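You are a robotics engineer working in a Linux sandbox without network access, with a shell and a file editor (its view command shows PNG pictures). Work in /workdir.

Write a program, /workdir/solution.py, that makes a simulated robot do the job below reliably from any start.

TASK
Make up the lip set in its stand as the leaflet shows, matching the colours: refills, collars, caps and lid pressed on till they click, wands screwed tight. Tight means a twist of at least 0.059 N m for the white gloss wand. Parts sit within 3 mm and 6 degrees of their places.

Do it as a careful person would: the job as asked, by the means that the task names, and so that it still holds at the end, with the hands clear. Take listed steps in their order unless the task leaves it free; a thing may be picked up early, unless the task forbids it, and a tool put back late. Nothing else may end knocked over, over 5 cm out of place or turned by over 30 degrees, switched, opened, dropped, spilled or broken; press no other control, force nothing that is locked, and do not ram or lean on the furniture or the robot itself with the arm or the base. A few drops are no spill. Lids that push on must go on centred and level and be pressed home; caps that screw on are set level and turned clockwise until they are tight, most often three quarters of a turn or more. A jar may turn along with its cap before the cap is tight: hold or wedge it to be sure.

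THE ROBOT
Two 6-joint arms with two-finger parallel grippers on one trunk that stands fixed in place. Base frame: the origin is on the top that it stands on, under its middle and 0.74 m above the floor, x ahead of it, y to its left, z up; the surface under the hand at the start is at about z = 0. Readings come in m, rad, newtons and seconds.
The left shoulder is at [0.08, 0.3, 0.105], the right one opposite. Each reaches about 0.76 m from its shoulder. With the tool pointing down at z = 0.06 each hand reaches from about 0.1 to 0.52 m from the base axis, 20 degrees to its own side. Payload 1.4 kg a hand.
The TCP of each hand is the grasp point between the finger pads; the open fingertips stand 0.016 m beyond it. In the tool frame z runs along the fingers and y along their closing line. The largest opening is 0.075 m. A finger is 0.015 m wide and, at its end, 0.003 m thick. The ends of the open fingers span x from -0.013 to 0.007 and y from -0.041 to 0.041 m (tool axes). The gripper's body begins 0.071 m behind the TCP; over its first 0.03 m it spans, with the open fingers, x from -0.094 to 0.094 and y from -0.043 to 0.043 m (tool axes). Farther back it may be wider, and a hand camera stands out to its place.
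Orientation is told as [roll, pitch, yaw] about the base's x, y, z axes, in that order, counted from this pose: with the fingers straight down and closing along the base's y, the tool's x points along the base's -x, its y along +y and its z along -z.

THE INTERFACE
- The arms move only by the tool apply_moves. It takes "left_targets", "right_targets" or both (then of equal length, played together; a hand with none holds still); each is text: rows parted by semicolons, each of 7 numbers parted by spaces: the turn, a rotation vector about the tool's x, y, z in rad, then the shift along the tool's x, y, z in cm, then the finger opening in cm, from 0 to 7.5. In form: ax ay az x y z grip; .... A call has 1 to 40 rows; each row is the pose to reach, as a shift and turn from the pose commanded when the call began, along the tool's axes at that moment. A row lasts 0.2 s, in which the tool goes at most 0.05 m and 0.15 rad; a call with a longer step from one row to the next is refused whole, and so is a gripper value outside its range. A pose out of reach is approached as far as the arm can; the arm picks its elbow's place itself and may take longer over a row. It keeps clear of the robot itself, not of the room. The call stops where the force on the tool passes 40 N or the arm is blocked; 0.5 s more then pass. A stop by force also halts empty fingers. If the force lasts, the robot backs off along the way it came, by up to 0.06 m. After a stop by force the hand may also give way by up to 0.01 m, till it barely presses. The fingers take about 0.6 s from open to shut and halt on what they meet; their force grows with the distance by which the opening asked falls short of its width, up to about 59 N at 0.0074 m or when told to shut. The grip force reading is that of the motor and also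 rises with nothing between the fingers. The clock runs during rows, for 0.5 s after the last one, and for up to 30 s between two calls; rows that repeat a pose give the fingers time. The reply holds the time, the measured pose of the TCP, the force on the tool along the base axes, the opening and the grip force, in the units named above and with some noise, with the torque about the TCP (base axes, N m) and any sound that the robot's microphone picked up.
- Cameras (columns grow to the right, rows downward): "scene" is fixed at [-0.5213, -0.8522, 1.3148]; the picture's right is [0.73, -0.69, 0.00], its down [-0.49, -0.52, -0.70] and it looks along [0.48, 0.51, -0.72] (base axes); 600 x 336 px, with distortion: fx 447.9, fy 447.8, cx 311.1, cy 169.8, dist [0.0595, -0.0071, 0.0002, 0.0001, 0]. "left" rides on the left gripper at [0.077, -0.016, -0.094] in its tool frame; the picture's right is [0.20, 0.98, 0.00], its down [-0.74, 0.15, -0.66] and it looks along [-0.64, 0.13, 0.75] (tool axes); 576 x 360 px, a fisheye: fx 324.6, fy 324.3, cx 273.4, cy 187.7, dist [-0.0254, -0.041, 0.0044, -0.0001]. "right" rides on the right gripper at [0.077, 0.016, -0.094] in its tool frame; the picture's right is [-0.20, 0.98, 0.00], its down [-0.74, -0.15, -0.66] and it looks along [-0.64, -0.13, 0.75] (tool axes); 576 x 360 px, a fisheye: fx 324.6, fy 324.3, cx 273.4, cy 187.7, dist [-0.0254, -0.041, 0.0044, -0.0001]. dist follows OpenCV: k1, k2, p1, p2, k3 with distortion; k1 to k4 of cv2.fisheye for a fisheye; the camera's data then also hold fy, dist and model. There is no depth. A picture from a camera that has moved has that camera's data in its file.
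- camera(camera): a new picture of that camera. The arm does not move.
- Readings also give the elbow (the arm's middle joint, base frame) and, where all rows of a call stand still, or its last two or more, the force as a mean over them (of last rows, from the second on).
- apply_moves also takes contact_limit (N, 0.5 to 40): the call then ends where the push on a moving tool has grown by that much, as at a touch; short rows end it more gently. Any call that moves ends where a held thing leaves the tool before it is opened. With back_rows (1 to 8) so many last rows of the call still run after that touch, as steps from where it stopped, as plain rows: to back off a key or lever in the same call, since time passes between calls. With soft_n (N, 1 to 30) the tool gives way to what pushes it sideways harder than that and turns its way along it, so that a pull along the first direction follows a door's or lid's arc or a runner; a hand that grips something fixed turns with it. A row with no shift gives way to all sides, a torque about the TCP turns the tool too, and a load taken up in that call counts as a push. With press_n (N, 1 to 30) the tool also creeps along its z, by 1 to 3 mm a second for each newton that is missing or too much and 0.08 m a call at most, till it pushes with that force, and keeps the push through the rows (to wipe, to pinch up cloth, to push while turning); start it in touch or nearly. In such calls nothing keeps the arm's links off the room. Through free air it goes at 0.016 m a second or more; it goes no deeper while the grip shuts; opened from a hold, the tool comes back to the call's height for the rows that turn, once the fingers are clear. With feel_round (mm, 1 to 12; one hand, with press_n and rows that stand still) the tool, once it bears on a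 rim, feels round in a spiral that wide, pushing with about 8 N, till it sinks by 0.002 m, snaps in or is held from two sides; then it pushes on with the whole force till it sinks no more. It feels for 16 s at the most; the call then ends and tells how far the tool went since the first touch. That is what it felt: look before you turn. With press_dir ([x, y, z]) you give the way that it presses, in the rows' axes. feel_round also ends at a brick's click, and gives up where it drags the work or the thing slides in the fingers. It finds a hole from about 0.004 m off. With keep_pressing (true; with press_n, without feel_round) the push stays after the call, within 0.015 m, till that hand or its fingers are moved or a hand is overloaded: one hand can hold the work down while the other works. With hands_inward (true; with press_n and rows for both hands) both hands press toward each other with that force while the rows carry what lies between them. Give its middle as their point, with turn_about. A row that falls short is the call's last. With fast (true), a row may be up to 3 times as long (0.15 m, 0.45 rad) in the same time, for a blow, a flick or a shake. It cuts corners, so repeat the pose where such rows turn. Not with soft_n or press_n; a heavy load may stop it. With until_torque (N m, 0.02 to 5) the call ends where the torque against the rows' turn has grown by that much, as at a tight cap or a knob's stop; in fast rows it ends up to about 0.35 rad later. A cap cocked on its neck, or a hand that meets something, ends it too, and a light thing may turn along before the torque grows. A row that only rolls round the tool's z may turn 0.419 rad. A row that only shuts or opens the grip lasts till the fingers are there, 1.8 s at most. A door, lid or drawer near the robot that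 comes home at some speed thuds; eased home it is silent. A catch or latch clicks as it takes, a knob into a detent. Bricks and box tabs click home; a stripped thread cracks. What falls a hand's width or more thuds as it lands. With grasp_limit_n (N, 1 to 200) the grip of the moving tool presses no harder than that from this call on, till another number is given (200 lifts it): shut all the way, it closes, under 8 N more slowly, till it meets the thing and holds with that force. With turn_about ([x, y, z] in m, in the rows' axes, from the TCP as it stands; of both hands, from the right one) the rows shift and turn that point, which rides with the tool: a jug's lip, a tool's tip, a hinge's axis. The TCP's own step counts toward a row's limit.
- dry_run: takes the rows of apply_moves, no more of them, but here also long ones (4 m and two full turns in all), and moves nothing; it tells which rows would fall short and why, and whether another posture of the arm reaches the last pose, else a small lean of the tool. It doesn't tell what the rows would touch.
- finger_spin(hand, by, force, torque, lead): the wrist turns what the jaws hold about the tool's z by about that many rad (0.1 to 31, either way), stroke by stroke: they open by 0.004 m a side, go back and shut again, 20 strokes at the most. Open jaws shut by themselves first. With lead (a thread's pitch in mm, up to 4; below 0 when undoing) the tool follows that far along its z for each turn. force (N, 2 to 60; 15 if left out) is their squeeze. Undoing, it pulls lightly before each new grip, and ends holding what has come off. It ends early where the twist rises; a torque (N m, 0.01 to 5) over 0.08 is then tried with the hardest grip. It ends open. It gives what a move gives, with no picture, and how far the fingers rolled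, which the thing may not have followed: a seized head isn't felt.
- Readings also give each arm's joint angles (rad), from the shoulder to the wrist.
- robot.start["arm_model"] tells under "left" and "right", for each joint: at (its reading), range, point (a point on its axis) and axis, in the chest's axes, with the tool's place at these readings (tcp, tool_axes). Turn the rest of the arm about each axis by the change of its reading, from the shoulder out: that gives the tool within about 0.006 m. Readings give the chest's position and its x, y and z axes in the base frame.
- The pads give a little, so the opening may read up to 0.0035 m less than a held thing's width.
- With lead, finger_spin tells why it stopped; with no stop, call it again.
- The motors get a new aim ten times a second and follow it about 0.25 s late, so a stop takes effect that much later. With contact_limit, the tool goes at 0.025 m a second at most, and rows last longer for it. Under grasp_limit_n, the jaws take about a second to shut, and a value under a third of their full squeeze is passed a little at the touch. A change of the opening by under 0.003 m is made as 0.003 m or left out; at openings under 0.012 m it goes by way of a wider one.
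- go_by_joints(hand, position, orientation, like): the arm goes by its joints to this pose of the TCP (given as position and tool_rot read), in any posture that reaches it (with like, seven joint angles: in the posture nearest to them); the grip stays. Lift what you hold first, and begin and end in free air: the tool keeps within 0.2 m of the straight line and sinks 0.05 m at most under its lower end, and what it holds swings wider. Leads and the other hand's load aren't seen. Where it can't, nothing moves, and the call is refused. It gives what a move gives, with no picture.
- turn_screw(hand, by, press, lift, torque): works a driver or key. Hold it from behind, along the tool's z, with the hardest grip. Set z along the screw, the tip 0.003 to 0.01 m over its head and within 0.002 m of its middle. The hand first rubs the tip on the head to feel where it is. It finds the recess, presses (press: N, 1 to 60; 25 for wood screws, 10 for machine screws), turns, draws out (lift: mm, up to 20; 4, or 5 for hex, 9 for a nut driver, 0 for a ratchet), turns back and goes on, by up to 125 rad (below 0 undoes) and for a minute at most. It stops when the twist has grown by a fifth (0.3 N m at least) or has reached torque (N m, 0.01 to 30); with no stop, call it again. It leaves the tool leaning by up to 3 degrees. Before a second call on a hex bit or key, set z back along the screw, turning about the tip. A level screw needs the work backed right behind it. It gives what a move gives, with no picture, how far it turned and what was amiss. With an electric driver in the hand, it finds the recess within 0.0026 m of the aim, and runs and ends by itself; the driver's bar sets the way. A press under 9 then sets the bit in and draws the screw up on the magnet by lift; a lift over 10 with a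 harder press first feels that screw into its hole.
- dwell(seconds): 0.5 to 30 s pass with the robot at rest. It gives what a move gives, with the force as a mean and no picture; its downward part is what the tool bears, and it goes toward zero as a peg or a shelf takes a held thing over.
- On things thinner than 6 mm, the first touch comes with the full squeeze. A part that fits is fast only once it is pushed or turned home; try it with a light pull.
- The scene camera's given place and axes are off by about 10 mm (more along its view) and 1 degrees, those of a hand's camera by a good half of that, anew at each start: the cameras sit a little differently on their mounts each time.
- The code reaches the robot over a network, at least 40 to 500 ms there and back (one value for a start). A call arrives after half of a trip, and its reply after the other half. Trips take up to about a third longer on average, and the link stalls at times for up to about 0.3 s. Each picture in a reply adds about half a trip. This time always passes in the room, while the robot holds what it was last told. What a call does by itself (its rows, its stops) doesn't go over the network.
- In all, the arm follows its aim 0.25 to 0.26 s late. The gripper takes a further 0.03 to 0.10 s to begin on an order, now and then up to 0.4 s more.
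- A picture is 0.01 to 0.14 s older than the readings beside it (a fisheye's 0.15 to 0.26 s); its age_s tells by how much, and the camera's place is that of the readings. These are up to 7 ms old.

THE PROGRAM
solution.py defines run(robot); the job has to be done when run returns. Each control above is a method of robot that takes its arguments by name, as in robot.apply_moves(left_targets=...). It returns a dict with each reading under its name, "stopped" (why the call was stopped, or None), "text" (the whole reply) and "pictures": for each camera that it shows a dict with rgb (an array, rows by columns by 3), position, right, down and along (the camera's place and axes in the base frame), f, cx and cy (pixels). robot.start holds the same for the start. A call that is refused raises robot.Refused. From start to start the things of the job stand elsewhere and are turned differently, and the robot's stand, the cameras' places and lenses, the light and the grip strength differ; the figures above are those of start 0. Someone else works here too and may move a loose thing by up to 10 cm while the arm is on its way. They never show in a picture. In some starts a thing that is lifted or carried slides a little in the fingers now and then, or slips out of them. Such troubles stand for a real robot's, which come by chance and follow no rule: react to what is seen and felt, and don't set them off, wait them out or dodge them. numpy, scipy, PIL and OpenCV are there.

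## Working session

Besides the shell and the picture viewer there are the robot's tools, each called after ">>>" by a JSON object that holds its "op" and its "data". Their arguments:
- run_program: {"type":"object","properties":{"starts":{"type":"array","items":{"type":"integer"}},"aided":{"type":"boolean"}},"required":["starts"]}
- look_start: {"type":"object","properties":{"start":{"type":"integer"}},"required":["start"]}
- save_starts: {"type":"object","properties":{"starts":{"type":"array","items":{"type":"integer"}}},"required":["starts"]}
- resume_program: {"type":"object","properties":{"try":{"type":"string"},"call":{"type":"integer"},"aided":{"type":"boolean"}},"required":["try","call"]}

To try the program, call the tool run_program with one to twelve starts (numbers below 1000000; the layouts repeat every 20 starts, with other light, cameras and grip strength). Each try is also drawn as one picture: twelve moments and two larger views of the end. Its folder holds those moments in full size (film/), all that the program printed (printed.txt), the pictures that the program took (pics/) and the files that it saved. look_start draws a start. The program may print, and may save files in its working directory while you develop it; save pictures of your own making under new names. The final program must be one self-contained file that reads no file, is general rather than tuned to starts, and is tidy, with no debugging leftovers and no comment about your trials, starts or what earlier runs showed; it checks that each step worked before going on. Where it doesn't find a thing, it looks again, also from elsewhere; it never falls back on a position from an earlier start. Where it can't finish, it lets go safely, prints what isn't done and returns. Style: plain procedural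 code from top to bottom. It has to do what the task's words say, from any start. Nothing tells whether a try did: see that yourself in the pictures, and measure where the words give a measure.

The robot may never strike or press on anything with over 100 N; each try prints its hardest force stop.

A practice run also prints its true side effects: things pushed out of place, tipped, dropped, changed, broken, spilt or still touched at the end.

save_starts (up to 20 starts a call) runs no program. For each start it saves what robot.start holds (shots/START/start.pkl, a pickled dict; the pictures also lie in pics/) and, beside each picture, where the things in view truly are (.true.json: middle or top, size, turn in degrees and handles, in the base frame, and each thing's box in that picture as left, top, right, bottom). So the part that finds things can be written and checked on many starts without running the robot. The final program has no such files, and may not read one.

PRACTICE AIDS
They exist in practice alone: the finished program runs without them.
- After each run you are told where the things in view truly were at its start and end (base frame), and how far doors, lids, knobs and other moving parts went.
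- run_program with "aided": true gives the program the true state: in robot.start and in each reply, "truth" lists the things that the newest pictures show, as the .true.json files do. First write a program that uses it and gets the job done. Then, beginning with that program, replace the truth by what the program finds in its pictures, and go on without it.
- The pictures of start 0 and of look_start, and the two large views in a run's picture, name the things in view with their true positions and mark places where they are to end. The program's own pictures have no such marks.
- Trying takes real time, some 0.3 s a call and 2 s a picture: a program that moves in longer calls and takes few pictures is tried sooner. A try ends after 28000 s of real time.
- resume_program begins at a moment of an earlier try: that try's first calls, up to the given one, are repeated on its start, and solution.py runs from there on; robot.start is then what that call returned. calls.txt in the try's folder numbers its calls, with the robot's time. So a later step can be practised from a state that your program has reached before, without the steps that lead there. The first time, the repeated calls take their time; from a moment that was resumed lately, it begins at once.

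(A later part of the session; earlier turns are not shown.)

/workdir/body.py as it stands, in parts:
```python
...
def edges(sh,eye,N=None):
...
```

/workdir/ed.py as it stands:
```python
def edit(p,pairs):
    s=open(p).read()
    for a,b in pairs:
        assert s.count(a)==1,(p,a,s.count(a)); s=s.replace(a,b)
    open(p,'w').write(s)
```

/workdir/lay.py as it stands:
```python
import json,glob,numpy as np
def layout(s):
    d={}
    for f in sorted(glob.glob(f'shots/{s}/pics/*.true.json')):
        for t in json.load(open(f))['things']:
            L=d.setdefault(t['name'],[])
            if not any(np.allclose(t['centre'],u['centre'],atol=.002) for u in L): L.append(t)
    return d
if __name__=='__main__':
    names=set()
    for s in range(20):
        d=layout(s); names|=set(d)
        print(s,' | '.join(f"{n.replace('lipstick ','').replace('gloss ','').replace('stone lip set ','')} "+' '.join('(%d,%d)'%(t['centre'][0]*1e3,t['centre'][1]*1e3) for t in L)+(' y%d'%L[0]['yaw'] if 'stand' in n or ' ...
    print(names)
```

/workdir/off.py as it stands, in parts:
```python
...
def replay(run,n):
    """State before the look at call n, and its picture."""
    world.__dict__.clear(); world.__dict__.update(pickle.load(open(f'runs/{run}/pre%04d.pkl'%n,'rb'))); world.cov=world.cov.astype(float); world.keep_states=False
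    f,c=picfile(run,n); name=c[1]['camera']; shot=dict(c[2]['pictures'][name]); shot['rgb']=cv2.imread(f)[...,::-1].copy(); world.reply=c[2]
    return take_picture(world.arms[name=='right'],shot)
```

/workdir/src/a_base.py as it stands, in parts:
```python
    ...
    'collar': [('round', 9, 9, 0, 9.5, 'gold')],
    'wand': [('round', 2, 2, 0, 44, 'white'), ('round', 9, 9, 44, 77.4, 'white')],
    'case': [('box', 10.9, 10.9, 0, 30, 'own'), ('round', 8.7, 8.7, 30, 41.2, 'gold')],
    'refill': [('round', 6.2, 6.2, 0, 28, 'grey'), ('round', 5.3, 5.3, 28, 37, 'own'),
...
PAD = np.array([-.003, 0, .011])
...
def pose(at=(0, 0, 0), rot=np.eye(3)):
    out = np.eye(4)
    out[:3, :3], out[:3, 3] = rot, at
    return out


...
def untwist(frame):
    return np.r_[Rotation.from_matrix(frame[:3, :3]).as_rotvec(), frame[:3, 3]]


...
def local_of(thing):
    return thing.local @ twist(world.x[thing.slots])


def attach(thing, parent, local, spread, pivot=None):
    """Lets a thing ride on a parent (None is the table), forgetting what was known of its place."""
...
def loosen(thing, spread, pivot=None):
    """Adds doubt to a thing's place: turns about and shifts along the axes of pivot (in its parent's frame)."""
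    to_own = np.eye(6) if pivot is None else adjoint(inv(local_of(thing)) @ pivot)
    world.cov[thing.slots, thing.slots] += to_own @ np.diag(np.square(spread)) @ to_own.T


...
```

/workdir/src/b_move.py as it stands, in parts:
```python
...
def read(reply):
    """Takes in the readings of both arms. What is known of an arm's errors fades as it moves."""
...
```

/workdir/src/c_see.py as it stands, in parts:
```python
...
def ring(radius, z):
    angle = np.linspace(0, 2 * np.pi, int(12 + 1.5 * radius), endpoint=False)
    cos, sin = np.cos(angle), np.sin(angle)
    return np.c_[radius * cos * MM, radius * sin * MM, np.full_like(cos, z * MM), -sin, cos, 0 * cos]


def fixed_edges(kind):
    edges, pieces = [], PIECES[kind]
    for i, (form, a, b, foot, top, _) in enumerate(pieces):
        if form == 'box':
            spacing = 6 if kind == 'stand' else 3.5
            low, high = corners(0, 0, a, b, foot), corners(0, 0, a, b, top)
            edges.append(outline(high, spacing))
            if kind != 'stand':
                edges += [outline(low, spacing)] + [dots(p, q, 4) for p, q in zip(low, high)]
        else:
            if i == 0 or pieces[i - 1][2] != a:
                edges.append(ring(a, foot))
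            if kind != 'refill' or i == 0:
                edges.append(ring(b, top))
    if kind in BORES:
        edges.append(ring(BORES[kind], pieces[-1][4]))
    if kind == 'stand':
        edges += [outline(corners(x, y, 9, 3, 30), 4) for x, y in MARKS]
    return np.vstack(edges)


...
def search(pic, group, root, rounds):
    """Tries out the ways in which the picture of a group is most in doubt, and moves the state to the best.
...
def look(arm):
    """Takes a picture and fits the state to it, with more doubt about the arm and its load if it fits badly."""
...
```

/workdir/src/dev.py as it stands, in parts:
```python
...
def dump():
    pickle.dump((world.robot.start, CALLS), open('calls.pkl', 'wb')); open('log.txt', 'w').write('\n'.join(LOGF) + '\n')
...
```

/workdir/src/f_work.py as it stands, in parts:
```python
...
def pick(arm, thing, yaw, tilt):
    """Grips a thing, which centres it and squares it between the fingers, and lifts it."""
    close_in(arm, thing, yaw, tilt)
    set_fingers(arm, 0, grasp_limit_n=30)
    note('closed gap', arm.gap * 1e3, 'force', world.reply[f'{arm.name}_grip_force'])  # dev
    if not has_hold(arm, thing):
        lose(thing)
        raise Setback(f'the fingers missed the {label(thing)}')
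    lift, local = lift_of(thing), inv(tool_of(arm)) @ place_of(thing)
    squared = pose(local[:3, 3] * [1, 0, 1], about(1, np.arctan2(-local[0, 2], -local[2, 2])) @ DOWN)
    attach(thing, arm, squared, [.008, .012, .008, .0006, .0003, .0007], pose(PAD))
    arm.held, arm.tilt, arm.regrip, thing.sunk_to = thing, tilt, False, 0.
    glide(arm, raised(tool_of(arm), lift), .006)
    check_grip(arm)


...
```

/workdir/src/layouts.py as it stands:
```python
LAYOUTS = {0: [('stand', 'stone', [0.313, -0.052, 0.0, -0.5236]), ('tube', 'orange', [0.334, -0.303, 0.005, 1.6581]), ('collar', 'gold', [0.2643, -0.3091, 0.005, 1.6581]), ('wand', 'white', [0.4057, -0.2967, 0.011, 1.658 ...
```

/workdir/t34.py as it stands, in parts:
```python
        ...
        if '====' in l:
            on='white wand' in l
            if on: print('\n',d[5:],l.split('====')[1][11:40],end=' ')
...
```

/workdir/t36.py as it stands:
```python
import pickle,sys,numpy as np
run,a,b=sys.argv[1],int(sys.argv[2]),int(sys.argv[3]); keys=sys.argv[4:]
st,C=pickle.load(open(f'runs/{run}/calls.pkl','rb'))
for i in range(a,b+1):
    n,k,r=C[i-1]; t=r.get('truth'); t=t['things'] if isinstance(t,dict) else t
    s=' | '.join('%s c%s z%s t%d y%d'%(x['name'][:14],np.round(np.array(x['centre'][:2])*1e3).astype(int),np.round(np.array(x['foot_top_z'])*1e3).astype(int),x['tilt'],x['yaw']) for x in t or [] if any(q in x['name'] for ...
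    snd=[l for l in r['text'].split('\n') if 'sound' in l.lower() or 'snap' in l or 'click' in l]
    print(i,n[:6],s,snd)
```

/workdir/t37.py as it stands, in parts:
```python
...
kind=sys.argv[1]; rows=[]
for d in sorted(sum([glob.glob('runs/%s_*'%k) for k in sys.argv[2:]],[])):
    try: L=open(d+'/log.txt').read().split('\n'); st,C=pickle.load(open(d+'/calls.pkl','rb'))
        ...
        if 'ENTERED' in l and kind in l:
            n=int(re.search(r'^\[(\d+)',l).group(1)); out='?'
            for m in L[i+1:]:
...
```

```bash
cd /workdir && python - <<'E'
exec(open('src/layouts.py').read())
import numpy as np
for s in sorted(LAYOUTS):
    L=LAYOUTS[s]
    o=lambda k: ' '.join('%s(%.0f,%.0f)'%(c[:3],p[0]*100,p[1]*100) for kk,c,p in sorted(L,key=lambda e:-e[2][1]) if kk==k)
    print(s,'stand',o('stand'),'| case',o('case'),'| cap',o('cap'),'| tube',o('tube'))
E
python t36.py 031_start78 900 900 cap | cut -c1-260;python t36.py 031_start78 935 935 cap | cut -c1-260; python t36.py 031_start78 963 963 cap | cut -c1-260; python t36.py 031_start78 995 996 cap | cut -c1-260; python t36.py 031_start78 1100 1101 cap | cut -c1-260; grep -n "====\|put down" runs/031_start78/log.txt | tail -16
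```

```text
0 stand sto(31,-5) | case pin(27,26) pur(27,20) red(28,14) | cap gol(41,27) gol(41,21) gol(41,15) | tube tea(33,-24) ora(33,-30) bro(34,-36)
1 stand sto(39,-11) | case pin(31,21) pur(31,14) red(31,8) | cap gol(45,21) gol(45,14) gol(45,8) | tube tea(39,-30) ora(38,-36) bro(38,-42)
2 stand sto(36,-2) | case pin(31,32) pur(31,26) red(32,20) | cap gol(45,32) gol(45,26) gol(46,20) | tube tea(40,-18) ora(39,-25) bro(39,-31)
3 stand sto(31,2) | case pin(26,32) pur(26,26) red(26,20) | cap gol(40,33) gol(40,27) gol(40,20) | tube tea(35,-21) ora(34,-27) bro(33,-33)
4 stand sto(33,-14) | case pin(32,17) pur(31,11) red(31,5) | cap gol(46,16) gol(45,10) gol(45,4) | tube tea(38,-34) ora(38,-40) bro(38,-47)
5 stand sto(35,-13) | case pin(32,15) pur(32,9) red(32,3) | cap gol(46,15) gol(46,9) gol(46,3) | tube tea(38,-34) ora(38,-40) bro(39,-46)
6 stand sto(37,-14) | case pin(32,21) pur(32,15) red(33,9) | cap gol(46,21) gol(46,15) gol(47,9) | tube tea(39,-30) ora(38,-36) bro(38,-43)
7 stand sto(37,-16) | case pin(32,14) pur(32,8) red(33,2) | cap gol(46,15) gol(46,9) gol(47,3) | tube tea(40,-36) ora(39,-42) bro(38,-49)
8 stand sto(29,-14) | case pin(22,20) pur(22,14) red(22,8) | cap gol(36,20) gol(36,13) gol(36,7) | tube tea(30,-31) ora(30,-37) bro(30,-43)
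9 stand sto(36,-10) | case pin(32,21) pur(32,14) red(31,8) | cap gol(46,20) gol(45,14) gol(45,8) | tube tea(39,-28) ora(39,-34) bro(40,-40)
10 stand sto(25,2) | case pin(21,30) pur(21,24) red(21,17) | cap gol(35,29) gol(35,23) gol(35,17) | tube tea(29,-19) ora(29,-25) bro(28,-31)
11 stand sto(29,2) | case pin(26,31) pur(26,24) red(26,18) | cap gol(40,30) gol(40,24) gol(40,18) | tube tea(34,-18) ora(34,-24) bro(34,-30)
12 stand sto(34,-4) | case pin(31,26) pur(31,19) red(31,13) | cap gol(45,26) gol(45,19) gol(45,13) | tube tea(39,-26) ora(39,-32) bro(38,-38)
13 stand sto(23,3) | case pin(22,35) pur(22,29) red(22,22) | cap gol(36,34) gol(36,28) gol(35,22) | tube tea(29,-14) ora(29,-20) bro(29,-26)
14 stand sto(26,-18) | case pin(27,14) pur(27,8) red(27,2) | cap gol(41,15) gol(41,9) gol(41,2) | tube tea(33,-33) ora(34,-40) bro(34,-46)
15 stand sto(44,-4) | case pin(31,27) pur(31,21) red(31,15) | cap gol(45,27) gol(45,21) gol(45,15) | tube tea(39,-24) ora(40,-30) bro(40,-37)
16 stand sto(32,6) | case pin(26,36) pur(27,30) red(27,24) | cap gol(40,37) gol(41,31) gol(41,25) | tube tea(33,-13) ora(34,-19) bro(34,-25)
17 stand sto(34,-5) | case pin(26,25) pur(26,19) red(26,12) | cap gol(40,25) gol(40,19) gol(40,13) | tube tea(33,-24) ora(33,-30) bro(34,-36)
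18 stand sto(31,-1) | case pin(32,30) pur(32,24) red(32,17) | cap gol(46,30) gol(46,24) gol(46,18) | tube tea(38,-19) ora(38,-25) bro(38,-31)
19 stand sto(29,-5) | case pin(26,26) pur(26,19) red(26,13) | cap gol(40,26) gol(40,19) gol(40,13) | tube tea(33,-23) ora(33,-29) bro(33,-36)
900 apply_ gold lipstick  c[277 296] z[128 182] t1 y92 | gold lipstick  c[458 241] z[ 5 58] t0 y93 | gold lipstick  c[461 179] z[ 5 58] t0 y93 []
935 apply_ gold lipstick  c[317 296] z[ 5 58] t0 y92 | gold lipstick  c[191  -7] z[ 0 53] t0 y34 | gold lipstick  c[461 179] z[ 5 58] t0 y93 []
963 camera gold lipstick  c[317 296] z[ 5 58] t0 y92 | gold lipstick  c[320 -95] z[ 98 151] t0 y6 | gold lipstick  c[461 179] z[ 5 58] t0 y93 []
995 apply_ gold lipstick  c[317 296] z[ 5 58] t0 y92 | gold lipstick  c[219 116] z[ 0 53] t0 y37 | gold lipstick  c[461 179] z[ 5 58] t0 y93 []
996 apply_ gold lipstick  c[317 296] z[ 5 58] t0 y92 | gold lipstick  c[219 116] z[ 0 53] t0 y37 | gold lipstick  c[461 179] z[ 5 58] t0 y93 []
1100 apply_ gold lipstick  c[321 -94] z[44 97] t0 y36 | gold lipstick  c[219 116] z[ 0 53] t0 y37 | gold lipstick  c[463 178] z[ 5 58] t0 y92 []
1101 apply_ gold lipstick  c[321 -94] z[44 97] t0 y36 | gold lipstick  c[220 116] z[ 0 53] t0 y37 | gold lipstick  c[463 178] z[ 5 58] t0 y92 []
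570:[817 1360s] ==== pink refill pink case left tilt 12.00 cost 0.22 spot None
598:[855 1416s] ==== purple refill purple case left tilt 8.00 cost 0.06 spot None
625:[889 1467s] ==== gold cap red case left tilt 20.00 cost 1.62 spot None
637:[906 1495s] put down [-0.56 -2.74  0.63  0.12 -0.3   0.31]
639:[910 1499s] ==== gold cap red case left tilt 8.00 cost 2.13 spot [0.18 0.   0.  ]
648:[932 1533s] put down [-1.52 -2.11 -2.51  0.16 -0.37 -3.71]
650:[936 1537s] ==== gold cap red case right tilt 8.00 cost 0.06 spot None
661:[950 1579s] ==== gold cap red case right tilt 8.00 cost 0.06 spot None
696:[993 1638s] put down [-0.82 -4.67 -0.11  1.01 -0.2  -0.5 ]
698:[997 1642s] ==== gold cap red case left tilt 20.00 cost 1.03 spot None
732:[1047 1722s] put down [ 1.43 -2.53 -1.57  0.19  0.22  1.72]
734:[1051 1726s] ==== gold cap red case left tilt 20.00 cost 1.16 spot None
760:[1088 1782s] ==== gold cap pink case right tilt 8.00 cost 0.06 spot None
798:[1134 1867s] ==== gold cap purple case left tilt 12.00 cost 0.22 spot None
843:[1191 1966s] ==== green pot white stand left tilt 4.00 cost 1.59 spot None
870:[1218 2008s] ==== gold lid green pot left tilt 8.00 cost 0.15 spot None
```

```bash
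cd /workdir && cat src/e_find.py
```

```text
# ---------------------------------------------------------------- finding things

# Colours as logarithms: red over green, blue over green, and green over the picture's mean.
TONES = {'gold': (.22, -.52, -.1), 'white': (.05, -.05, .25), 'tray': (-.04, .06, -.55), 'green': (-.21, -.2, .06),
         'pink': (.59, .23, -.5), 'purple': (.54, .6, -1.15), 'red': (1.15, .16, -1.3), 'orange': (.64, -.48, -.57),
         'brown': (.4, -.11, -.94), 'teal': (-.86, 0, -.3), 'stone': (.05, -.04, .7), 'wood': (.13, -.25, .2)}
# The share of a thing's edges that has to show for it to count as found.
ENOUGH = {'stand': .7, 'pot': .55, 'cap': .72, 'lid': .68, 'case': .63, 'tube': .6, 'wand': .72, 'refill': .58,
          'collar': .72}
# How far from the camera things are sought, and how far from its last place a lost one is sought first.
RANGE, ROAM = .38, .2
# Parts that wait in a holder: the height of their foot over the tray, and how much of them it hides.
RACKED = {'wand': (.006, .043), 'refill': (0, .008)}
# Viewpoints, as lookout takes them. The first one shows the stand.
VIEWS = np.array([(.3, 55, 0), (.25, 40, -35), (.2, -5, 35), (.25, 25, 0), (.25, 25, -35),
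                  (.16, 10, 35), (.25, -20, 70), (.25, 10, -35), (.25, 40, 0), (.3, 10, -70)])


def tones_of(pic):
    red, green, blue = np.log(pic.rgb + 8).transpose(2, 0, 1)
    return np.dstack([red - green, blue - green, green - np.log(pic.rgb[..., 1].mean() + 8)])


def likeness(tones, colour):
    spread = (.2 + .24 * abs(TONES[colour][0]), .15 if colour == 'white' else .21,
              1.3 if colour in ('gold', 'tray') else .7)
    return (1 / (1 + (((tones - TONES[colour]) / spread) ** 2).sum(-1) ** 2)).astype(np.float32)


def facing(feet, camera):
    """Axes at each point, x toward the camera and z up."""
    toward = (camera[:3, 3] - feet) * (1, 1, 0)
    toward /= norm(toward, axis=1, keepdims=True)
    return np.stack([toward, np.cross(UP, toward), np.broadcast_to(UP, toward.shape)], 1)


def body_tone(pic, thing):
    """The tone of a coloured part, or None if too little of it shows."""
    camera, foot = camera_of(pic.arm), place_of(thing)[:3, 3]
    points = mapped(inv(camera), foot + colour_points(thing)['own'][0] @ facing(foot[None], camera)[0])
    pixels, others = project(pic, points), [each for each in screens(pic.arm) if each[0] is not thing]
    pixels = pixels[in_picture(pic, pixels) & in_sight(points, None, others)]
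    return np.median(sample(tones_of(pic), pixels), 0) if len(pixels) > 5 else None


def rays_of(pic, pixels):
    flat = (pixels - pic.centre) / pic.focal
    off, angles = np.maximum(norm(flat, axis=-1, keepdims=True), 1e-9), np.linspace(0, 1.3, 131)
    angle = np.interp(off, angles * (1 + angles ** 2 * np.polyval(pic.dist[::-1], angles ** 2)), angles)
    return np.concatenate([flat / off * np.sin(angle), np.cos(angle)], -1)


def unexplained(pic):
    """A map of the pixels that show neither the fingers nor a known thing."""
    pixels = np.stack(np.meshgrid(np.arange(1, pic.size[0], 3), np.arange(1, pic.size[1], 3)), -1)
    free = in_sight(rays_of(pic, pixels).reshape(-1, 3), None, screens(pic.arm)).reshape(pixels.shape[:2])
    free = cv2.erode((free & in_picture(pic, pixels, 1)).astype(np.float32), np.ones((2, 2)))
    return cv2.resize(free, tuple(pic.size), interpolation=cv2.INTER_NEAREST)


def table_grid(step):
    return np.stack(np.meshgrid(np.arange(.06, .58, step), np.arange(-.62, .56, step), indexing='ij'), -1)


def stand_guesses(pic, free):
    """The places where the picture, seen from above, best matches the stand's top with its pockets."""
    step, grid = .004, table_grid(.004)
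    pixels = project(pic, mapped(inv(camera_of(pic.arm)), np.dstack([grid, np.full(grid.shape[:2], top_of('stand'))])))
    bright = sample((2 * likeness(tones_of(pic), 'stone') - 1) * free, pixels) * in_picture(pic, pixels)
    around = np.stack(np.meshgrid(*[np.arange(-36, 37) * step / MM] * 2, indexing='ij'), -1)
    guesses = []
    for yaw in np.arange(0, 360, 6) * DEG:
        own = around @ about(2, yaw)[:2, :2]
        beyond = (abs(own) - PIECES['stand'][0][1:3]).max(2)
        template = np.where(beyond < 0, 1., -1. * (beyond < 24))
        for x, y, width in POCKETS.values():
            template[abs(own - (x, y)).max(2) < width / 2] = -2.
        match = cv2.filter2D(bright.astype(np.float32), -1, (template / abs(template).sum()).astype(np.float32))
        guesses.append((match.max(), upright((*grid.reshape(-1, 2)[match.argmax()], 0), yaw)))
    best = max(guesses, key=lambda guess: guess[0])[1]
    return [best, best @ upright((0, 0, 0), np.pi)]


def colour_points(thing):
    """By colour, points on the side of a part that faces along x, and points just beside it."""
    out = {}
    for form, a, b, foot, top, colour in PIECES[thing.kind]:
        if colour != 'grey' and top * MM > RACKED.get(thing.kind, (0, 0))[1] + .002:
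            on, beside = out.setdefault(colour, ([], []))
            for share in (.2, .5, .8):
                radius, z = a + (b - a) * share * (form == 'round'), foot + (top - foot) * share
                on += [(radius * np.cos(turn), radius * np.sin(turn), z) for turn in (-.7, 0, .7)]
                beside += [(0, side * (radius * (1.4 if form == 'box' else 1) + 3.5), z) for side in (-1, 1)]
            if foot == 0:
                beside += [(1.4 * a + 4, y * a, 0) for y in (-.5, .5)]
    radius = PIECES[thing.kind][-1][2]
    if thing.kind in ('collar', 'cap', 'lid', 'wand'):
        on += [(radius * .85 * np.cos(turn), radius * .85 * np.sin(turn), top) for turn in np.arange(8) * np.pi / 4]
    beside += [(-radius - 4, y * radius, top + 1) for y in (-.5, .5)]
    return {colour: [np.array(points) * MM for points in both] for colour, both in out.items()}


def colour_match(pic, thing, feet, maps, free):
    """How well the colours on and beside a part that stood at each of these points match the picture."""
    camera, shares = camera_of(pic.arm), []
    axes = facing(feet, camera)
    for colour, both in colour_points(thing).items():
        on, beside = (project(pic, mapped(inv(camera), feet[:, None] + points @ axes)) for points in both)
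        shown = np.maximum(sample(free, on).sum(1), .8 * on.shape[1])
        shares.append(sample(maps[colour], on).sum(1) / shown - .8 * sample(maps[colour], beside).mean(1))
    radius = 1.4 * PIECES[thing.kind][-(thing.kind == 'wand')][1] * MM + .008
    around = [(radius * np.cos(turn), radius * np.sin(turn), thing.sunk_to * .8) for turn in np.linspace(-1.2, 1.2, 5)]
    ground = maps['tray'] if thing.kind == 'wand' else np.maximum(maps['tray'], maps['wood'])
    on_ground = sample(ground, project(pic, mapped(inv(camera), feet[:, None] + around @ axes))).mean(1)
    return np.mean(shares[:1] + shares, 0) * on_ground


def part_guesses(pic, thing, maps, free, roam):
    """The points on the table, within roam of where the part was, at which the colours match it best."""
    grid, camera = table_grid(.003), camera_of(pic.arm)
    feet = np.dstack([grid, np.full(grid.shape[:2], TRAY + RACKED.get(thing.kind, (0, 0))[0])])
    colour, (on, _) = next(iter(colour_points(thing).items()))
    middles = project(pic, mapped(inv(camera), feet + on[:, 2].mean() * UP))
    likely = (sample(cv2.dilate(maps[colour], np.ones((7, 7))), middles) > .55) & in_picture(pic, middles, 10)
    likely &= (norm(grid - camera[:2, 3], axis=2) < RANGE) & (grid[..., 0] < world.back)
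    if thing.home is not None:
        likely &= norm(grid - thing.local[:2, 3], axis=2) < roam
    score = np.zeros(likely.shape, np.float32)
    if likely.any():
        score[likely] = colour_match(pic, thing, feet[likely], maps, free)
    peaks = (score > .25) & (score == cv2.dilate(score, np.ones((11, 11))))
    return feet[peaks][np.argsort(-score[peaks])[:8]]


def sighted(pic, thing):
    """Counts a sighting of a thing on the table and notes its tone."""
    thing.sightings += 1
    tone = body_tone(pic, thing) if thing.kind in COLOURS else None
    if tone is not None:
        thing.tones.append(tone)


def sort_colours(kind):
    """Shares out the colours among the loose parts of a kind as their tones match best."""
    parts = [t for t in world.things + world.lost if t.kind == kind and t.parent is None]

    def misfit(colours):
        return sum(norm((np.median(t.tones, 0) - TONES[colour]) / (.3, .12, .6)) ** 2
                   for t, colour in zip(parts, colours) if t.tones)

    for thing, colour in zip(parts, min(permutations([t.colour for t in parts]), key=misfit)):
        thing.colour = colour


def turned_wrong(pic, thing):
    """Whether a square part would fit the picture clearly better at another yaw."""
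    others, twin, scores = [each for each in screens(pic.arm) if each[0] is not thing], Bag(**vars(thing)), []
    for turn in np.array([0, 15, 22, 30, 37, 45, 53, 60, 68, 75]) * DEG:
        twin.local = local_of(thing) @ upright((0, 0, 0), turn) @ inv(twist(world.x[thing.slots]))
        edges = seen_edges(pic, twin, screens_of([twin], camera_of(pic.arm)) + others)
        scores.append(edge_score(pic.sharp, *drawn(pic, twin, edges)[:2]) if len(edges) > 30 else 0)
    return max(scores) > 1.12 * scores[0] > 0


def admit(pic, thing, places, doubt):
    """Fits a lost thing to the picture's edges near the best of some places, and keeps it there if they bear it out."""
    before, trials = (world.x.copy(), world.cov.copy(), thing.local), []
    riders = [t for t in world.lost if rides_on(t, thing)]
    world.things += riders
    nearby = np.zeros((len(world.x), 5))
    nearby[thing.slots][:5] = np.diag(doubt)
    for place in places:
        attach(thing, None, place, [0, 0, .3, .05, .05, .0005 if thing.home is None or thing.kind == 'stand' else .004])
        group = visible_group(pic, [thing])
        if group:
            search(pic, group, nearby, 3)
            trials.append((edge_score(pic.sharp, *drawn(pic, *group[0])[:2]), place, world.x.copy()))
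    thing.support = 0
    if trials:
        _, thing.local, world.x = max(trials, key=lambda trial: trial[0])
        prior, root = world.x.copy(), square_root(world.cov)
        prior[thing.slots] = 0
        for reach_px in (3, 2, 2, 1.5):
            group = visible_group(pic, [thing])
            if group:
                world.cov = refine(pic, group, prior, root, reach_px)
        whole = seen_edges(pic, thing, screens_of([thing], camera_of(pic.arm)))
        thing.support *= min(1, sum(len(edges) for _, edges in group) / (.7 * len(whole) + 1))
    if thing.support < ENOUGH[thing.kind]:
        world.x, world.cov, thing.local = before
        del world.things[-len(riders):]
        return False
    world.lost = [t for t in world.lost if not among(t, riders)]
    sighted(pic, thing)
    return True


def lose(thing):
    """Notes that a thing on the table is not where it was, nor what it carries."""
    thing.local, thing.sightings, thing.tones = local_of(thing), 0, []
    world.x[thing.slots] = 0
    world.lost += [t for t in world.things if rides_on(t, thing)]
    world.things = [t for t in world.things if not rides_on(t, thing)]


def discover(pic, roam=ROAM):
    """Looks through a picture for the things whose places are not known, the plainest kinds first."""
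    free, tones, maps = unexplained(pic), tones_of(pic), {}
    for kind in ENOUGH:
        wanted = [t for t in world.lost if t.kind == kind and t.parent is None]
        if wanted and kind == 'stand':
            if admit(pic, wanted[0], stand_guesses(pic, free), [.03, .03, .04, .004, .004]):
                free = unexplained(pic)
            continue
        for thing in wanted:
            maps = maps or {colour: likeness(tones, colour) for colour in TONES}
            maps['own'] = np.max([maps[colour] for colour in COLOURS.get(kind, ['gold'])], 0)
            thing.sunk_to = RACKED.get(kind, (0, 0))[1]
            yaws = np.arange(5 if kind in SQUARE else 1) * np.pi / 10
            doubt = [.02, .02, .1 * (kind in SQUARE), .002, .002]
            for foot in part_guesses(pic, thing, {colour: each * free for colour, each in maps.items()}, free, roam):
                if admit(pic, thing, [upright(foot, yaw) for yaw in yaws], doubt):
                    free = unexplained(pic)
                    break


def astray(pic, thing):
    """Whether a picture shows that a thing on the table does not stand as thought."""
    return among(thing, pic.missing) or (thing.kind in SQUARE and turned_wrong(pic, thing))


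def take_stock(pic, roam):
    """Counts the things that a picture bears out, gives up those that it doesn't, and looks for the lost ones."""
    for thing in pic.shown + pic.missing:
        if thing.parent is None and norm((place_of(thing) - camera_of(pic.arm))[:2, 3]) < RANGE:
            if astray(pic, thing) or (thing.sightings < 2 and thing.support < .4):
                lose(thing)
            elif thing.support > .75 * ENOUGH[thing.kind]:
                sighted(pic, thing)
    discover(pic, roam)
    for kind in COLOURS:
        sort_colours(kind)
    # The leaflet stands just behind the row of caps and wands; what seems to be beyond that is printed on it.
    row = [place_of(t)[0, 3] for t in things_of('cap') + things_of('wand') if t.home is None]
    if len(row) > 2:
        world.back = np.median(row) + .065
    for thing in [t for t in world.things if t.home is None and place_of(t)[0, 3] > world.back]:
        lose(thing)


def unsure():
    return [thing for thing in world.things + world.lost if thing.sightings < 2]


def look_around():
    """Looks from one viewpoint after another, first near where things were, till every thing has been seen twice."""
    for shift, roam in ((0, ROAM), (world.dice.uniform((0, -15, -20), (.015, 15, 20)), np.inf)):
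        views = [(arm, lookout(arm, *view))
                 for half in np.split(VIEWS + shift, 2) for arm in world.arms for view in half]
        places = [place_of(t)[:2, 3] for t in unsure() if t.sightings or t.home is not None]
        if places:
            views.sort(key=lambda each: norm(mapped(each[1], (-.07, 0, .1))[:2] - places, axis=1).min())
        for arm, tool in views:
            if not unsure():
                return
            park(other_arm(arm))
            travel(arm, tool)
            take_stock(look(arm), roam)
            note('view', arm.name, tool[:3, 3], 'known', len(world.things), 'unsure', [label(t) for t in unsure()][:4])  # dev
    if unsure():
        raise Setback('not found: ' + ', '.join(map(label, unsure())))


def list_things():
    for kind in PIECES:
        for colour in COLOURS.get(kind, [PIECES[kind][0][5]] * (1 if kind in ('stand', 'lid') else 3)):
            world.lost.append(Bag(kind=kind, colour=colour, slots=new_slots(np.zeros(6)), parent=None, local=np.eye(4),
                                  home=None, sunk_to=0., support=0., sightings=0, alarms=0, failures=0,
                                  tones=[], twists=[]))
    world.stand = world.lost[0]


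def note_homes():
    """Notes where the things stood at first, and points on the leaflet that leans back behind them."""
    for thing in world.things:
        thing.home = place_of(thing)
    middle = np.mean([t.home[1, 3] for t in things_of('cap') + things_of('wand')])
    world.leaflet = np.array([(world.back + .01 + .55 * z, middle + y, z)
                              for z in np.arange(0, .2, .02) for y in np.arange(-.24, .25, .02)])


def watch(arm, spot):
    """Looks, and gives up the step if a thing near a spot is not where it was."""
    pic = look(arm)
    near = [t for t in pic.shown + pic.missing if t.parent is None and norm(place_of(t)[:2, 3] - spot[:2]) < .16]
    moved = [t for t in near if (t.kind == 'stand' or t.alarms < 3) and astray(pic, t)]
    for thing in moved:
        thing.alarms += 1
        lose(thing)
    if moved:
        discover(pic)
        raise Setback(f'the {label(moved[0])} is not where it was')
    return pic


def approach(arm, goal):
    """Travels to the pose that a function gives, with a look at that place before going down."""
    tool = goal()
    back = (cruise(arm) - tool[2, 3]) / -tool[2, 2]
    if back > .02:
        travel(arm, reachable_pose(arm, mapped(tool, (0, 0, -back)), yaw_of(tool), tilt_of(tool)))
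        watch(arm, tool[:3, 3])
    travel(arm, goal())
```

```bash
cd /workdir && cp -r src old/src_ctx7 && cat > t38.py <<'E'
from off import *
import re
runs=sorted(sum([glob.glob('runs/%s_*'%k) for k in sys.argv[2:]],[])); out=[]
for d in runs:
    L=open(d+'/log.txt').read().split('\n'); on=False; sets=[]
    for l in L:
        if '====' in l:
            on='white wand' in l
            if on: sets.append([]); got=False
        if on and 'closed gap' in l: got=True
        if on and got and '  look' in l and 'held 0' in l: sets[-1].append(int(re.search(r'^\[(\d+)',l).group(1)))
        if on and ('hover' in l or 'SETBACK' in l): on=False
    for s in sets:
        if len(s)<2: continue
        try: pic=replay(d[5:],s[0])
        except Exception as e: continue
        base=pic.arm.held.local.copy(); res=[]
        for n in s:
            pic=replay(d[5:],n); w=pic.arm.held
            attach(w,pic.arm,base,[.008,.012,.008,.0006,.0003,.0007],pose(PAD)); loosen(w,[.004,.03,.004,.001,.0001,.002],pose(PAD))
            look(pic.arm,pic); res.append(np.r_[untwist(inv(base)@local_of(w))*1e3,w.support])
        res=np.array(res); out.append((d,s,res))
        print(d[5:],s,'pitch',res[:,1].round(0),'x',res[:,3].round(1),'z',res[:,5].round(1),'sup',res[:,6].round(2))
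pickle.dump(out,open(sys.argv[1],'wb'))
R=[r for _,_,r in out]; A=np.vstack(R); W=np.vstack([r-r.mean(0) for r in R])
print('mean',A.mean(0),'\nstd',A.std(0),'\nwithin',W.std(0))
E
python t38.py w_old.pkl 031 030 > o1.txt; tail -48 o1.txt | cut -c1-170
```

```text
030_start43 [289, 291, 294] pitch [2. 3. 5.] x [ 0.2 -0.2 -0.2] z [0.7 1.  0.8] sup [0.78 0.75 0.74]
030_start43 [327, 329, 335] pitch [12.  5.  7.] x [-0.9 -0.5 -0.4] z [0.7 0.8 0.7] sup [0.76 0.69 0.72]
030_start43 [370, 372, 376] pitch [-2. -7. -3.] x [0.3 0.8 0.5] z [0.6 0.6 0.5] sup [0.69 0.63 0.56]
030_start48 [276, 278, 281] pitch [ 15. -11.  22.] x [-0.4  0.5 -2. ] z [0.4 1.  0.7] sup [0.79 0.59 0.55]
030_start48 [326, 328, 331] pitch [-7.  1. 77.] x [ 0.3 -0.5 -4.6] z [0.5 1.1 1.3] sup [0.56 0.72 0.61]
030_start48 [365, 367, 370] pitch [ 3.  2. 82.] x [-0.1 -0.1 -5. ] z [0.7 0.8 1.1] sup [0.49 0.47 0.53]
030_start56 [291, 293, 299] pitch [-21. -20.  57.] x [-0.  -0.4 -4.7] z [1.2 1.3 1.4] sup [0.6  0.59 0.5 ]
030_start56 [335, 337, 345] pitch [-14. -13. -13.] x [0.2 0.3 0.2] z [1.1 0.9 0.9] sup [0.71 0.65 0.64]
030_start56 [376, 378, 382] pitch [-1.  2. 78.] x [-0.3 -0.2 -4.5] z [1.  0.9 1.2] sup [0.6  0.59 0.41]
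030_start58 [290, 292, 295] pitch [ 4. 21. 18.] x [-0.2 -1.  -0.9] z [0.9 0.4 0.5] sup [0.59 0.69 0.71]
030_start58 [340, 342, 344] pitch [12. 24. 15.] x [-0.6 -1.2 -1. ] z [1.3 0.9 1.3] sup [0.53 0.76 0.73]
030_start58 [375, 377, 380] pitch [ 8.  9. 12.] x [-0.1  0.1 -0.2] z [0.8 0.5 0.6] sup [0.57 0.59 0.62]
030_start65 [274, 276, 278] pitch [-2. -1. 54.] x [-0.2 -0.2 -3.5] z [1.  1.  1.6] sup [0.64 0.74 0.57]
030_start65 [313, 315, 321] pitch [2. 8. 9.] x [-0.7 -1.4 -1.4] z [-0.3 -0.4 -0.4] sup [0.63 0.64 0.71]
030_start65 [363, 365, 369] pitch [-5. -3. 77.] x [ 0.6  0.3 -4. ] z [1.1 1.1 1.2] sup [0.66 0.55 0.5 ]
030_start66 [283, 285, 289] pitch [ 9.  2. -0.] x [-0.2  0.4  0.3] z [-0.1 -0.1  0. ] sup [0.64 0.72 0.63]
030_start66 [328, 330, 332] pitch [13.  3.  7.] x [-0.6 -0.4 -0.3] z [0.2 0.6 0.3] sup [0.67 0.62 0.62]
030_start66 [371, 373, 376] pitch [ 7. 95. 52.] x [ 0.2 -5.5 -2.4] z [0.  0.3 0.9] sup [0.64 0.48 0.58]
031_start70 [463, 465, 467] pitch [ 7. -5.  1.] x [-0.1  1.   0.3] z [0.4 0.3 0.6] sup [0.72 0.64 0.52]
031_start70 [576, 578, 581] pitch [ 16. -15.  71.] x [ 0.3  1.2 -2.5] z [-0.   1.4  0.2] sup [0.71 0.53 0.52]
031_start71 [277, 279, 283] pitch [-1.  6. -1.] x [ 0.  -0.4 -0. ] z [0.7 0.8 0.7] sup [0.59 0.69 0.73]
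031_start71 [410, 412, 415] pitch [-12.  -2.  59.] x [ 1.   0.1 -3.5] z [ 0.8  0.8 -0.4] sup [0.7  0.72 0.49]
031_start71 [518, 520, 522] pitch [-0.  1. -0.] x [-0.3 -0.3 -0.3] z [0.1 0.  0. ] sup [0.63 0.62 0.67]
031_start72 [285, 287, 289] pitch [-4.  0. -2.] x [-0.2 -0.1 -0.1] z [ 0.2 -0.1 -0. ] sup [0.68 0.64 0.64]
031_start72 [408, 410, 414] pitch [4. 5. 4.] x [-0.4 -0.5 -0.4] z [0.3 0.3 0.3] sup [0.54 0.59 0.49]
031_start72 [522, 524, 526] pitch [ 8.  9. 10.] x [-0.7 -0.8 -0.7] z [0.6 0.5 0.4] sup [0.66 0.62 0.65]
031_start73 [271, 273, 276] pitch [-73. -19.  -4.] x [4.7 1.2 0.8] z [-0.2  0.4 -0.3] sup [0.61 0.67 0.73]
031_start74 [253, 255, 257] pitch [ 1. 16. 99.] x [-0.2 -1.8 -6.2] z [-0.   0.4  0. ] sup [0.57 0.6  0.38]
031_start74 [371, 373, 376] pitch [-8. 24. 25.] x [-0.1 -2.4 -2.5] z [-0.3 -0.5 -0.6] sup [0.74 0.58 0.56]
031_start74 [481, 483, 487] pitch [-2.  3.  8.] x [0.8 0.1 0. ] z [ 0.1  0.3 -0. ] sup [0.6  0.6  0.59]
031_start75 [430, 432, 441] pitch [-28.  46. -34.] x [ 1.  -3.3  1.6] z [-1.7 -0.8 -1.9] sup [0.49 0.62 0.6 ]
031_start75 [567, 569, 572] pitch [ 15. -22.   9.] x [-1.   0.5 -0.8] z [ 1.1  0.4 -0.1] sup [0.43 0.59 0.65]
031_start76 [293, 295, 299] pitch [ -3. -28. -21.] x [0.2 1.2 0.8] z [1.1 0.3 0.2] sup [0.51 0.72 0.66]
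031_start76 [415, 417, 422] pitch [-21. -15. -13.] x [1.6 0.9 0.9] z [-1.1 -1.1 -1.2] sup [0.74 0.74 0.68]
031_start76 [527, 529, 534] pitch [-12.   1.  -3.] x [ 0.1 -0.2  0. ] z [0.6 0.2 0.2] sup [0.68 0.63 0.68]
031_start78 [269, 271, 273] pitch [ 6.  7. 54.] x [-0.2 -0.4 -4.3] z [-0.3 -0.3 -0.5] sup [0.53 0.52 0.44]
031_start78 [523, 525, 527] pitch [-16.  -2.  91.] x [ 1.1  0.4 -5.1] z [1.3 1.  1.1] sup [0.57 0.6  0.43]
mean [ 1.62  8.54 -0.01 -0.57  0.1   0.41  0.62] 
std [ 6.99 27.65  0.07  1.66  0.49  0.66  0.09] 
within [ 5.36 22.7   0.05  1.34  0.37  0.24  0.06]
```

```bash
cd /workdir && python - <<'E'
from ed import edit
edit('src/a_base.py',[("""    'wand': [('round', 2, 2, 0, 44, 'white'), ('round', 9, 9, 44, 77.4, 'white')],
""","""    'wand': [('round', 1, 2.1, .6, 4, 'white'), ('round', 2.1, 1.3, 4, 10, 'white'),
             ('round', 1.3, 1.3, 10, 44, 'white'), ('round', 9, 9, 44, 77.4, 'white')],
""")])
edit('src/c_see.py',[("""            if kind != 'refill' or i == 0:
                edges.append(ring(b, top))
""","""            if pieces[i + 1][1] < b if i + 1 < len(pieces) else kind != 'refill':
                edges.append(ring(b, top))
""")])
E
python t38.py w_new.pkl 031 030 > o2.txt; tail -48 o2.txt | cut -c1-170
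```

```text
030_start43 [289, 291, 294] pitch [ 4.  7. -1.] x [ 0.2 -0.3  0.1] z [0.6 0.7 1. ] sup [0.81 0.78 0.73]
030_start43 [327, 329, 335] pitch [ 8. 13.  7.] x [-0.7 -0.8 -0.1] z [0.8 0.5 0.4] sup [0.83 0.82 0.78]
030_start43 [370, 372, 376] pitch [ 9.  5. -4.] x [0.2 0.5 0.7] z [0.  0.1 0.4] sup [0.92 0.85 0.8 ]
030_start48 [276, 278, 281] pitch [-44.  -2.  91.] x [ 2.3  0.3 -5.2] z [0.7 0.5 0.5] sup [0.69 0.76 0.7 ]
030_start48 [326, 328, 331] pitch [  1.  12. 101.] x [-0.4 -1.  -5.7] z [0.9 0.7 0.8] sup [0.75 0.76 0.46]
030_start48 [365, 367, 370] pitch [  6.  12. 101.] x [-0.1 -0.6 -6.3] z [0.5 0.6 0.9] sup [0.83 0.82 0.52]
030_start56 [291, 293, 299] pitch [12. 19. 11.] x [-1.4 -1.5 -1.2] z [0.6 0.5 0.6] sup [0.82 0.77 0.75]
030_start56 [335, 337, 345] pitch [18. 14.  7.] x [-0.7 -0.7 -0.5] z [0.3 0.3 0.4] sup [0.88 0.8  0.83]
030_start56 [376, 378, 382] pitch [9. 9. 4.] x [-0.5 -0.6 -0.3] z [0.7 0.7 0.8] sup [0.91 0.77 0.75]
030_start58 [290, 292, 295] pitch [11. 11. 54.] x [-0.4 -0.7 -3.2] z [0.6 0.8 1.3] sup [0.98 0.88 0.69]
030_start58 [340, 342, 344] pitch [15. 13. 18.] x [-0.7 -0.8 -1. ] z [1.2 1.4 1.2] sup [0.96 0.95 0.96]
030_start58 [375, 377, 380] pitch [13. 10. 15.] x [-0.8 -0.4 -0.2] z [0.8 0.8 0.6] sup [0.8  0.81 0.7 ]
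030_start65 [274, 276, 278] pitch [11.  6. -3.] x [-0.3 -0.2 -0. ] z [0.2 0.5 0.8] sup [0.83 0.82 0.8 ]
030_start65 [313, 315, 321] pitch [15. 19. 16.] x [-1.4 -1.6 -1.6] z [-0.7 -0.8 -0.7] sup [0.89 0.83 0.86]
030_start65 [363, 365, 369] pitch [  9.   9. 106.] x [-0.1  0.  -5.9] z [0.6 0.5 1.8] sup [0.89 0.79 0.53]
030_start66 [283, 285, 289] pitch [ 3. -2. 55.] x [-0.1  0.4 -4.6] z [0.2 0.1 0. ] sup [0.62 0.65 0.48]
030_start66 [328, 330, 332] pitch [ 9. 19. 13.] x [-0.5 -0.8 -0.5] z [ 0.3 -0.1  0.1] sup [0.68 0.75 0.67]
030_start66 [371, 373, 376] pitch [-6. 85. 76.] x [ 0.8 -6.  -3.9] z [ 0.4 -0.6  0.4] sup [0.59 0.45 0.52]
031_start70 [463, 465, 467] pitch [15. 10.  7.] x [-0.4 -0.2 -0.4] z [0.2 0.3 0.6] sup [0.73 0.78 0.76]
031_start70 [576, 578, 581] pitch [10.  5. 76.] x [ 0.6  0.2 -4.8] z [0.2 0.8 1.6] sup [0.68 0.82 0.44]
031_start71 [277, 279, 283] pitch [ 4. -7.  7.] x [-0.1  0.3 -0.4] z [0.5 0.9 0.4] sup [0.84 0.83 0.68]
031_start71 [410, 412, 415] pitch [ 5. 10. 10.] x [-0.1 -0.3 -0.3] z [0.5 0.5 0.3] sup [0.83 0.78 0.68]
031_start71 [518, 520, 522] pitch [5. 7. 5.] x [-0.6 -0.5 -0.5] z [-0.1 -0.3 -0.2] sup [0.89 0.82 0.77]
031_start72 [285, 287, 289] pitch [3. 8. 4.] x [-0.3 -0.2 -0.2] z [-0.1 -0.5 -0.3] sup [0.77 0.77 0.73]
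031_start72 [408, 410, 414] pitch [5. 6. 6.] x [-0.4 -0.5 -0.5] z [0.1 0.1 0.2] sup [0.96 0.86 0.82]
031_start72 [522, 524, 526] pitch [12. 13.  8.] x [-0.8 -0.8 -0.8] z [0.4 0.4 0.7] sup [0.92 0.92 0.83]
031_start73 [271, 273, 276] pitch [ 5.  4. -5.] x [0.6 0.6 0.9] z [-0.5 -0.5 -0.3] sup [0.77 0.77 0.74]
031_start74 [253, 255, 257] pitch [10. 10.  9.] x [-0.9 -1.1 -1.1] z [0.1 0.2 0.2] sup [0.64 0.66 0.63]
031_start74 [371, 373, 376] pitch [13. 19. 13.] x [-1.1 -1.5 -1.4] z [-1.  -0.9 -0.7] sup [0.79 0.81 0.88]
031_start74 [481, 483, 487] pitch [6. 6. 7.] x [-0.  -0.2  0.1] z [0.2 0.4 0. ] sup [0.69 0.9  0.87]
031_start75 [430, 432, 441] pitch [-36.  43.  16.] x [ 1.1 -3.1 -1.3] z [-1.5 -0.8 -1.9] sup [0.74 0.78 0.73]
031_start75 [567, 569, 572] pitch [18.  4. 36.] x [-0.9 -0.5 -2.5] z [-0.2 -0.   0.9] sup [0.84 0.75 0.82]
031_start76 [293, 295, 299] pitch [-1.  2.  1.] x [ 0.1  0.1 -0.1] z [-0.2 -0.3 -0.2] sup [0.77 0.88 0.82]
031_start76 [415, 417, 422] pitch [-10. -10.  -8.] x [0.9 0.8 0.8] z [-1.4 -1.4 -1.4] sup [0.71 0.76 0.8 ]
031_start76 [527, 529, 534] pitch [1. 6. 1.] x [-0.1 -0.3 -0.2] z [ 0.1 -0.   0.1] sup [0.82 0.68 0.71]
031_start78 [269, 271, 273] pitch [8. 7. 8.] x [-0.2 -0.4 -0.3] z [-0.4 -0.3 -0.4] sup [0.96 0.95 0.94]
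031_start78 [523, 525, 527] pitch [1. 7. 3.] x [-0.1 -0.   0.3] z [1.1 0.7 0.7] sup [0.82 0.91 0.82]
mean [ 0.1  13.11 -0.02 -0.74 -0.03  0.22  0.78] 
std [ 4.29 23.45  0.07  1.49  0.29  0.65  0.11] 
within [ 2.72 19.74  0.04  1.23  0.18  0.23  0.07]
```

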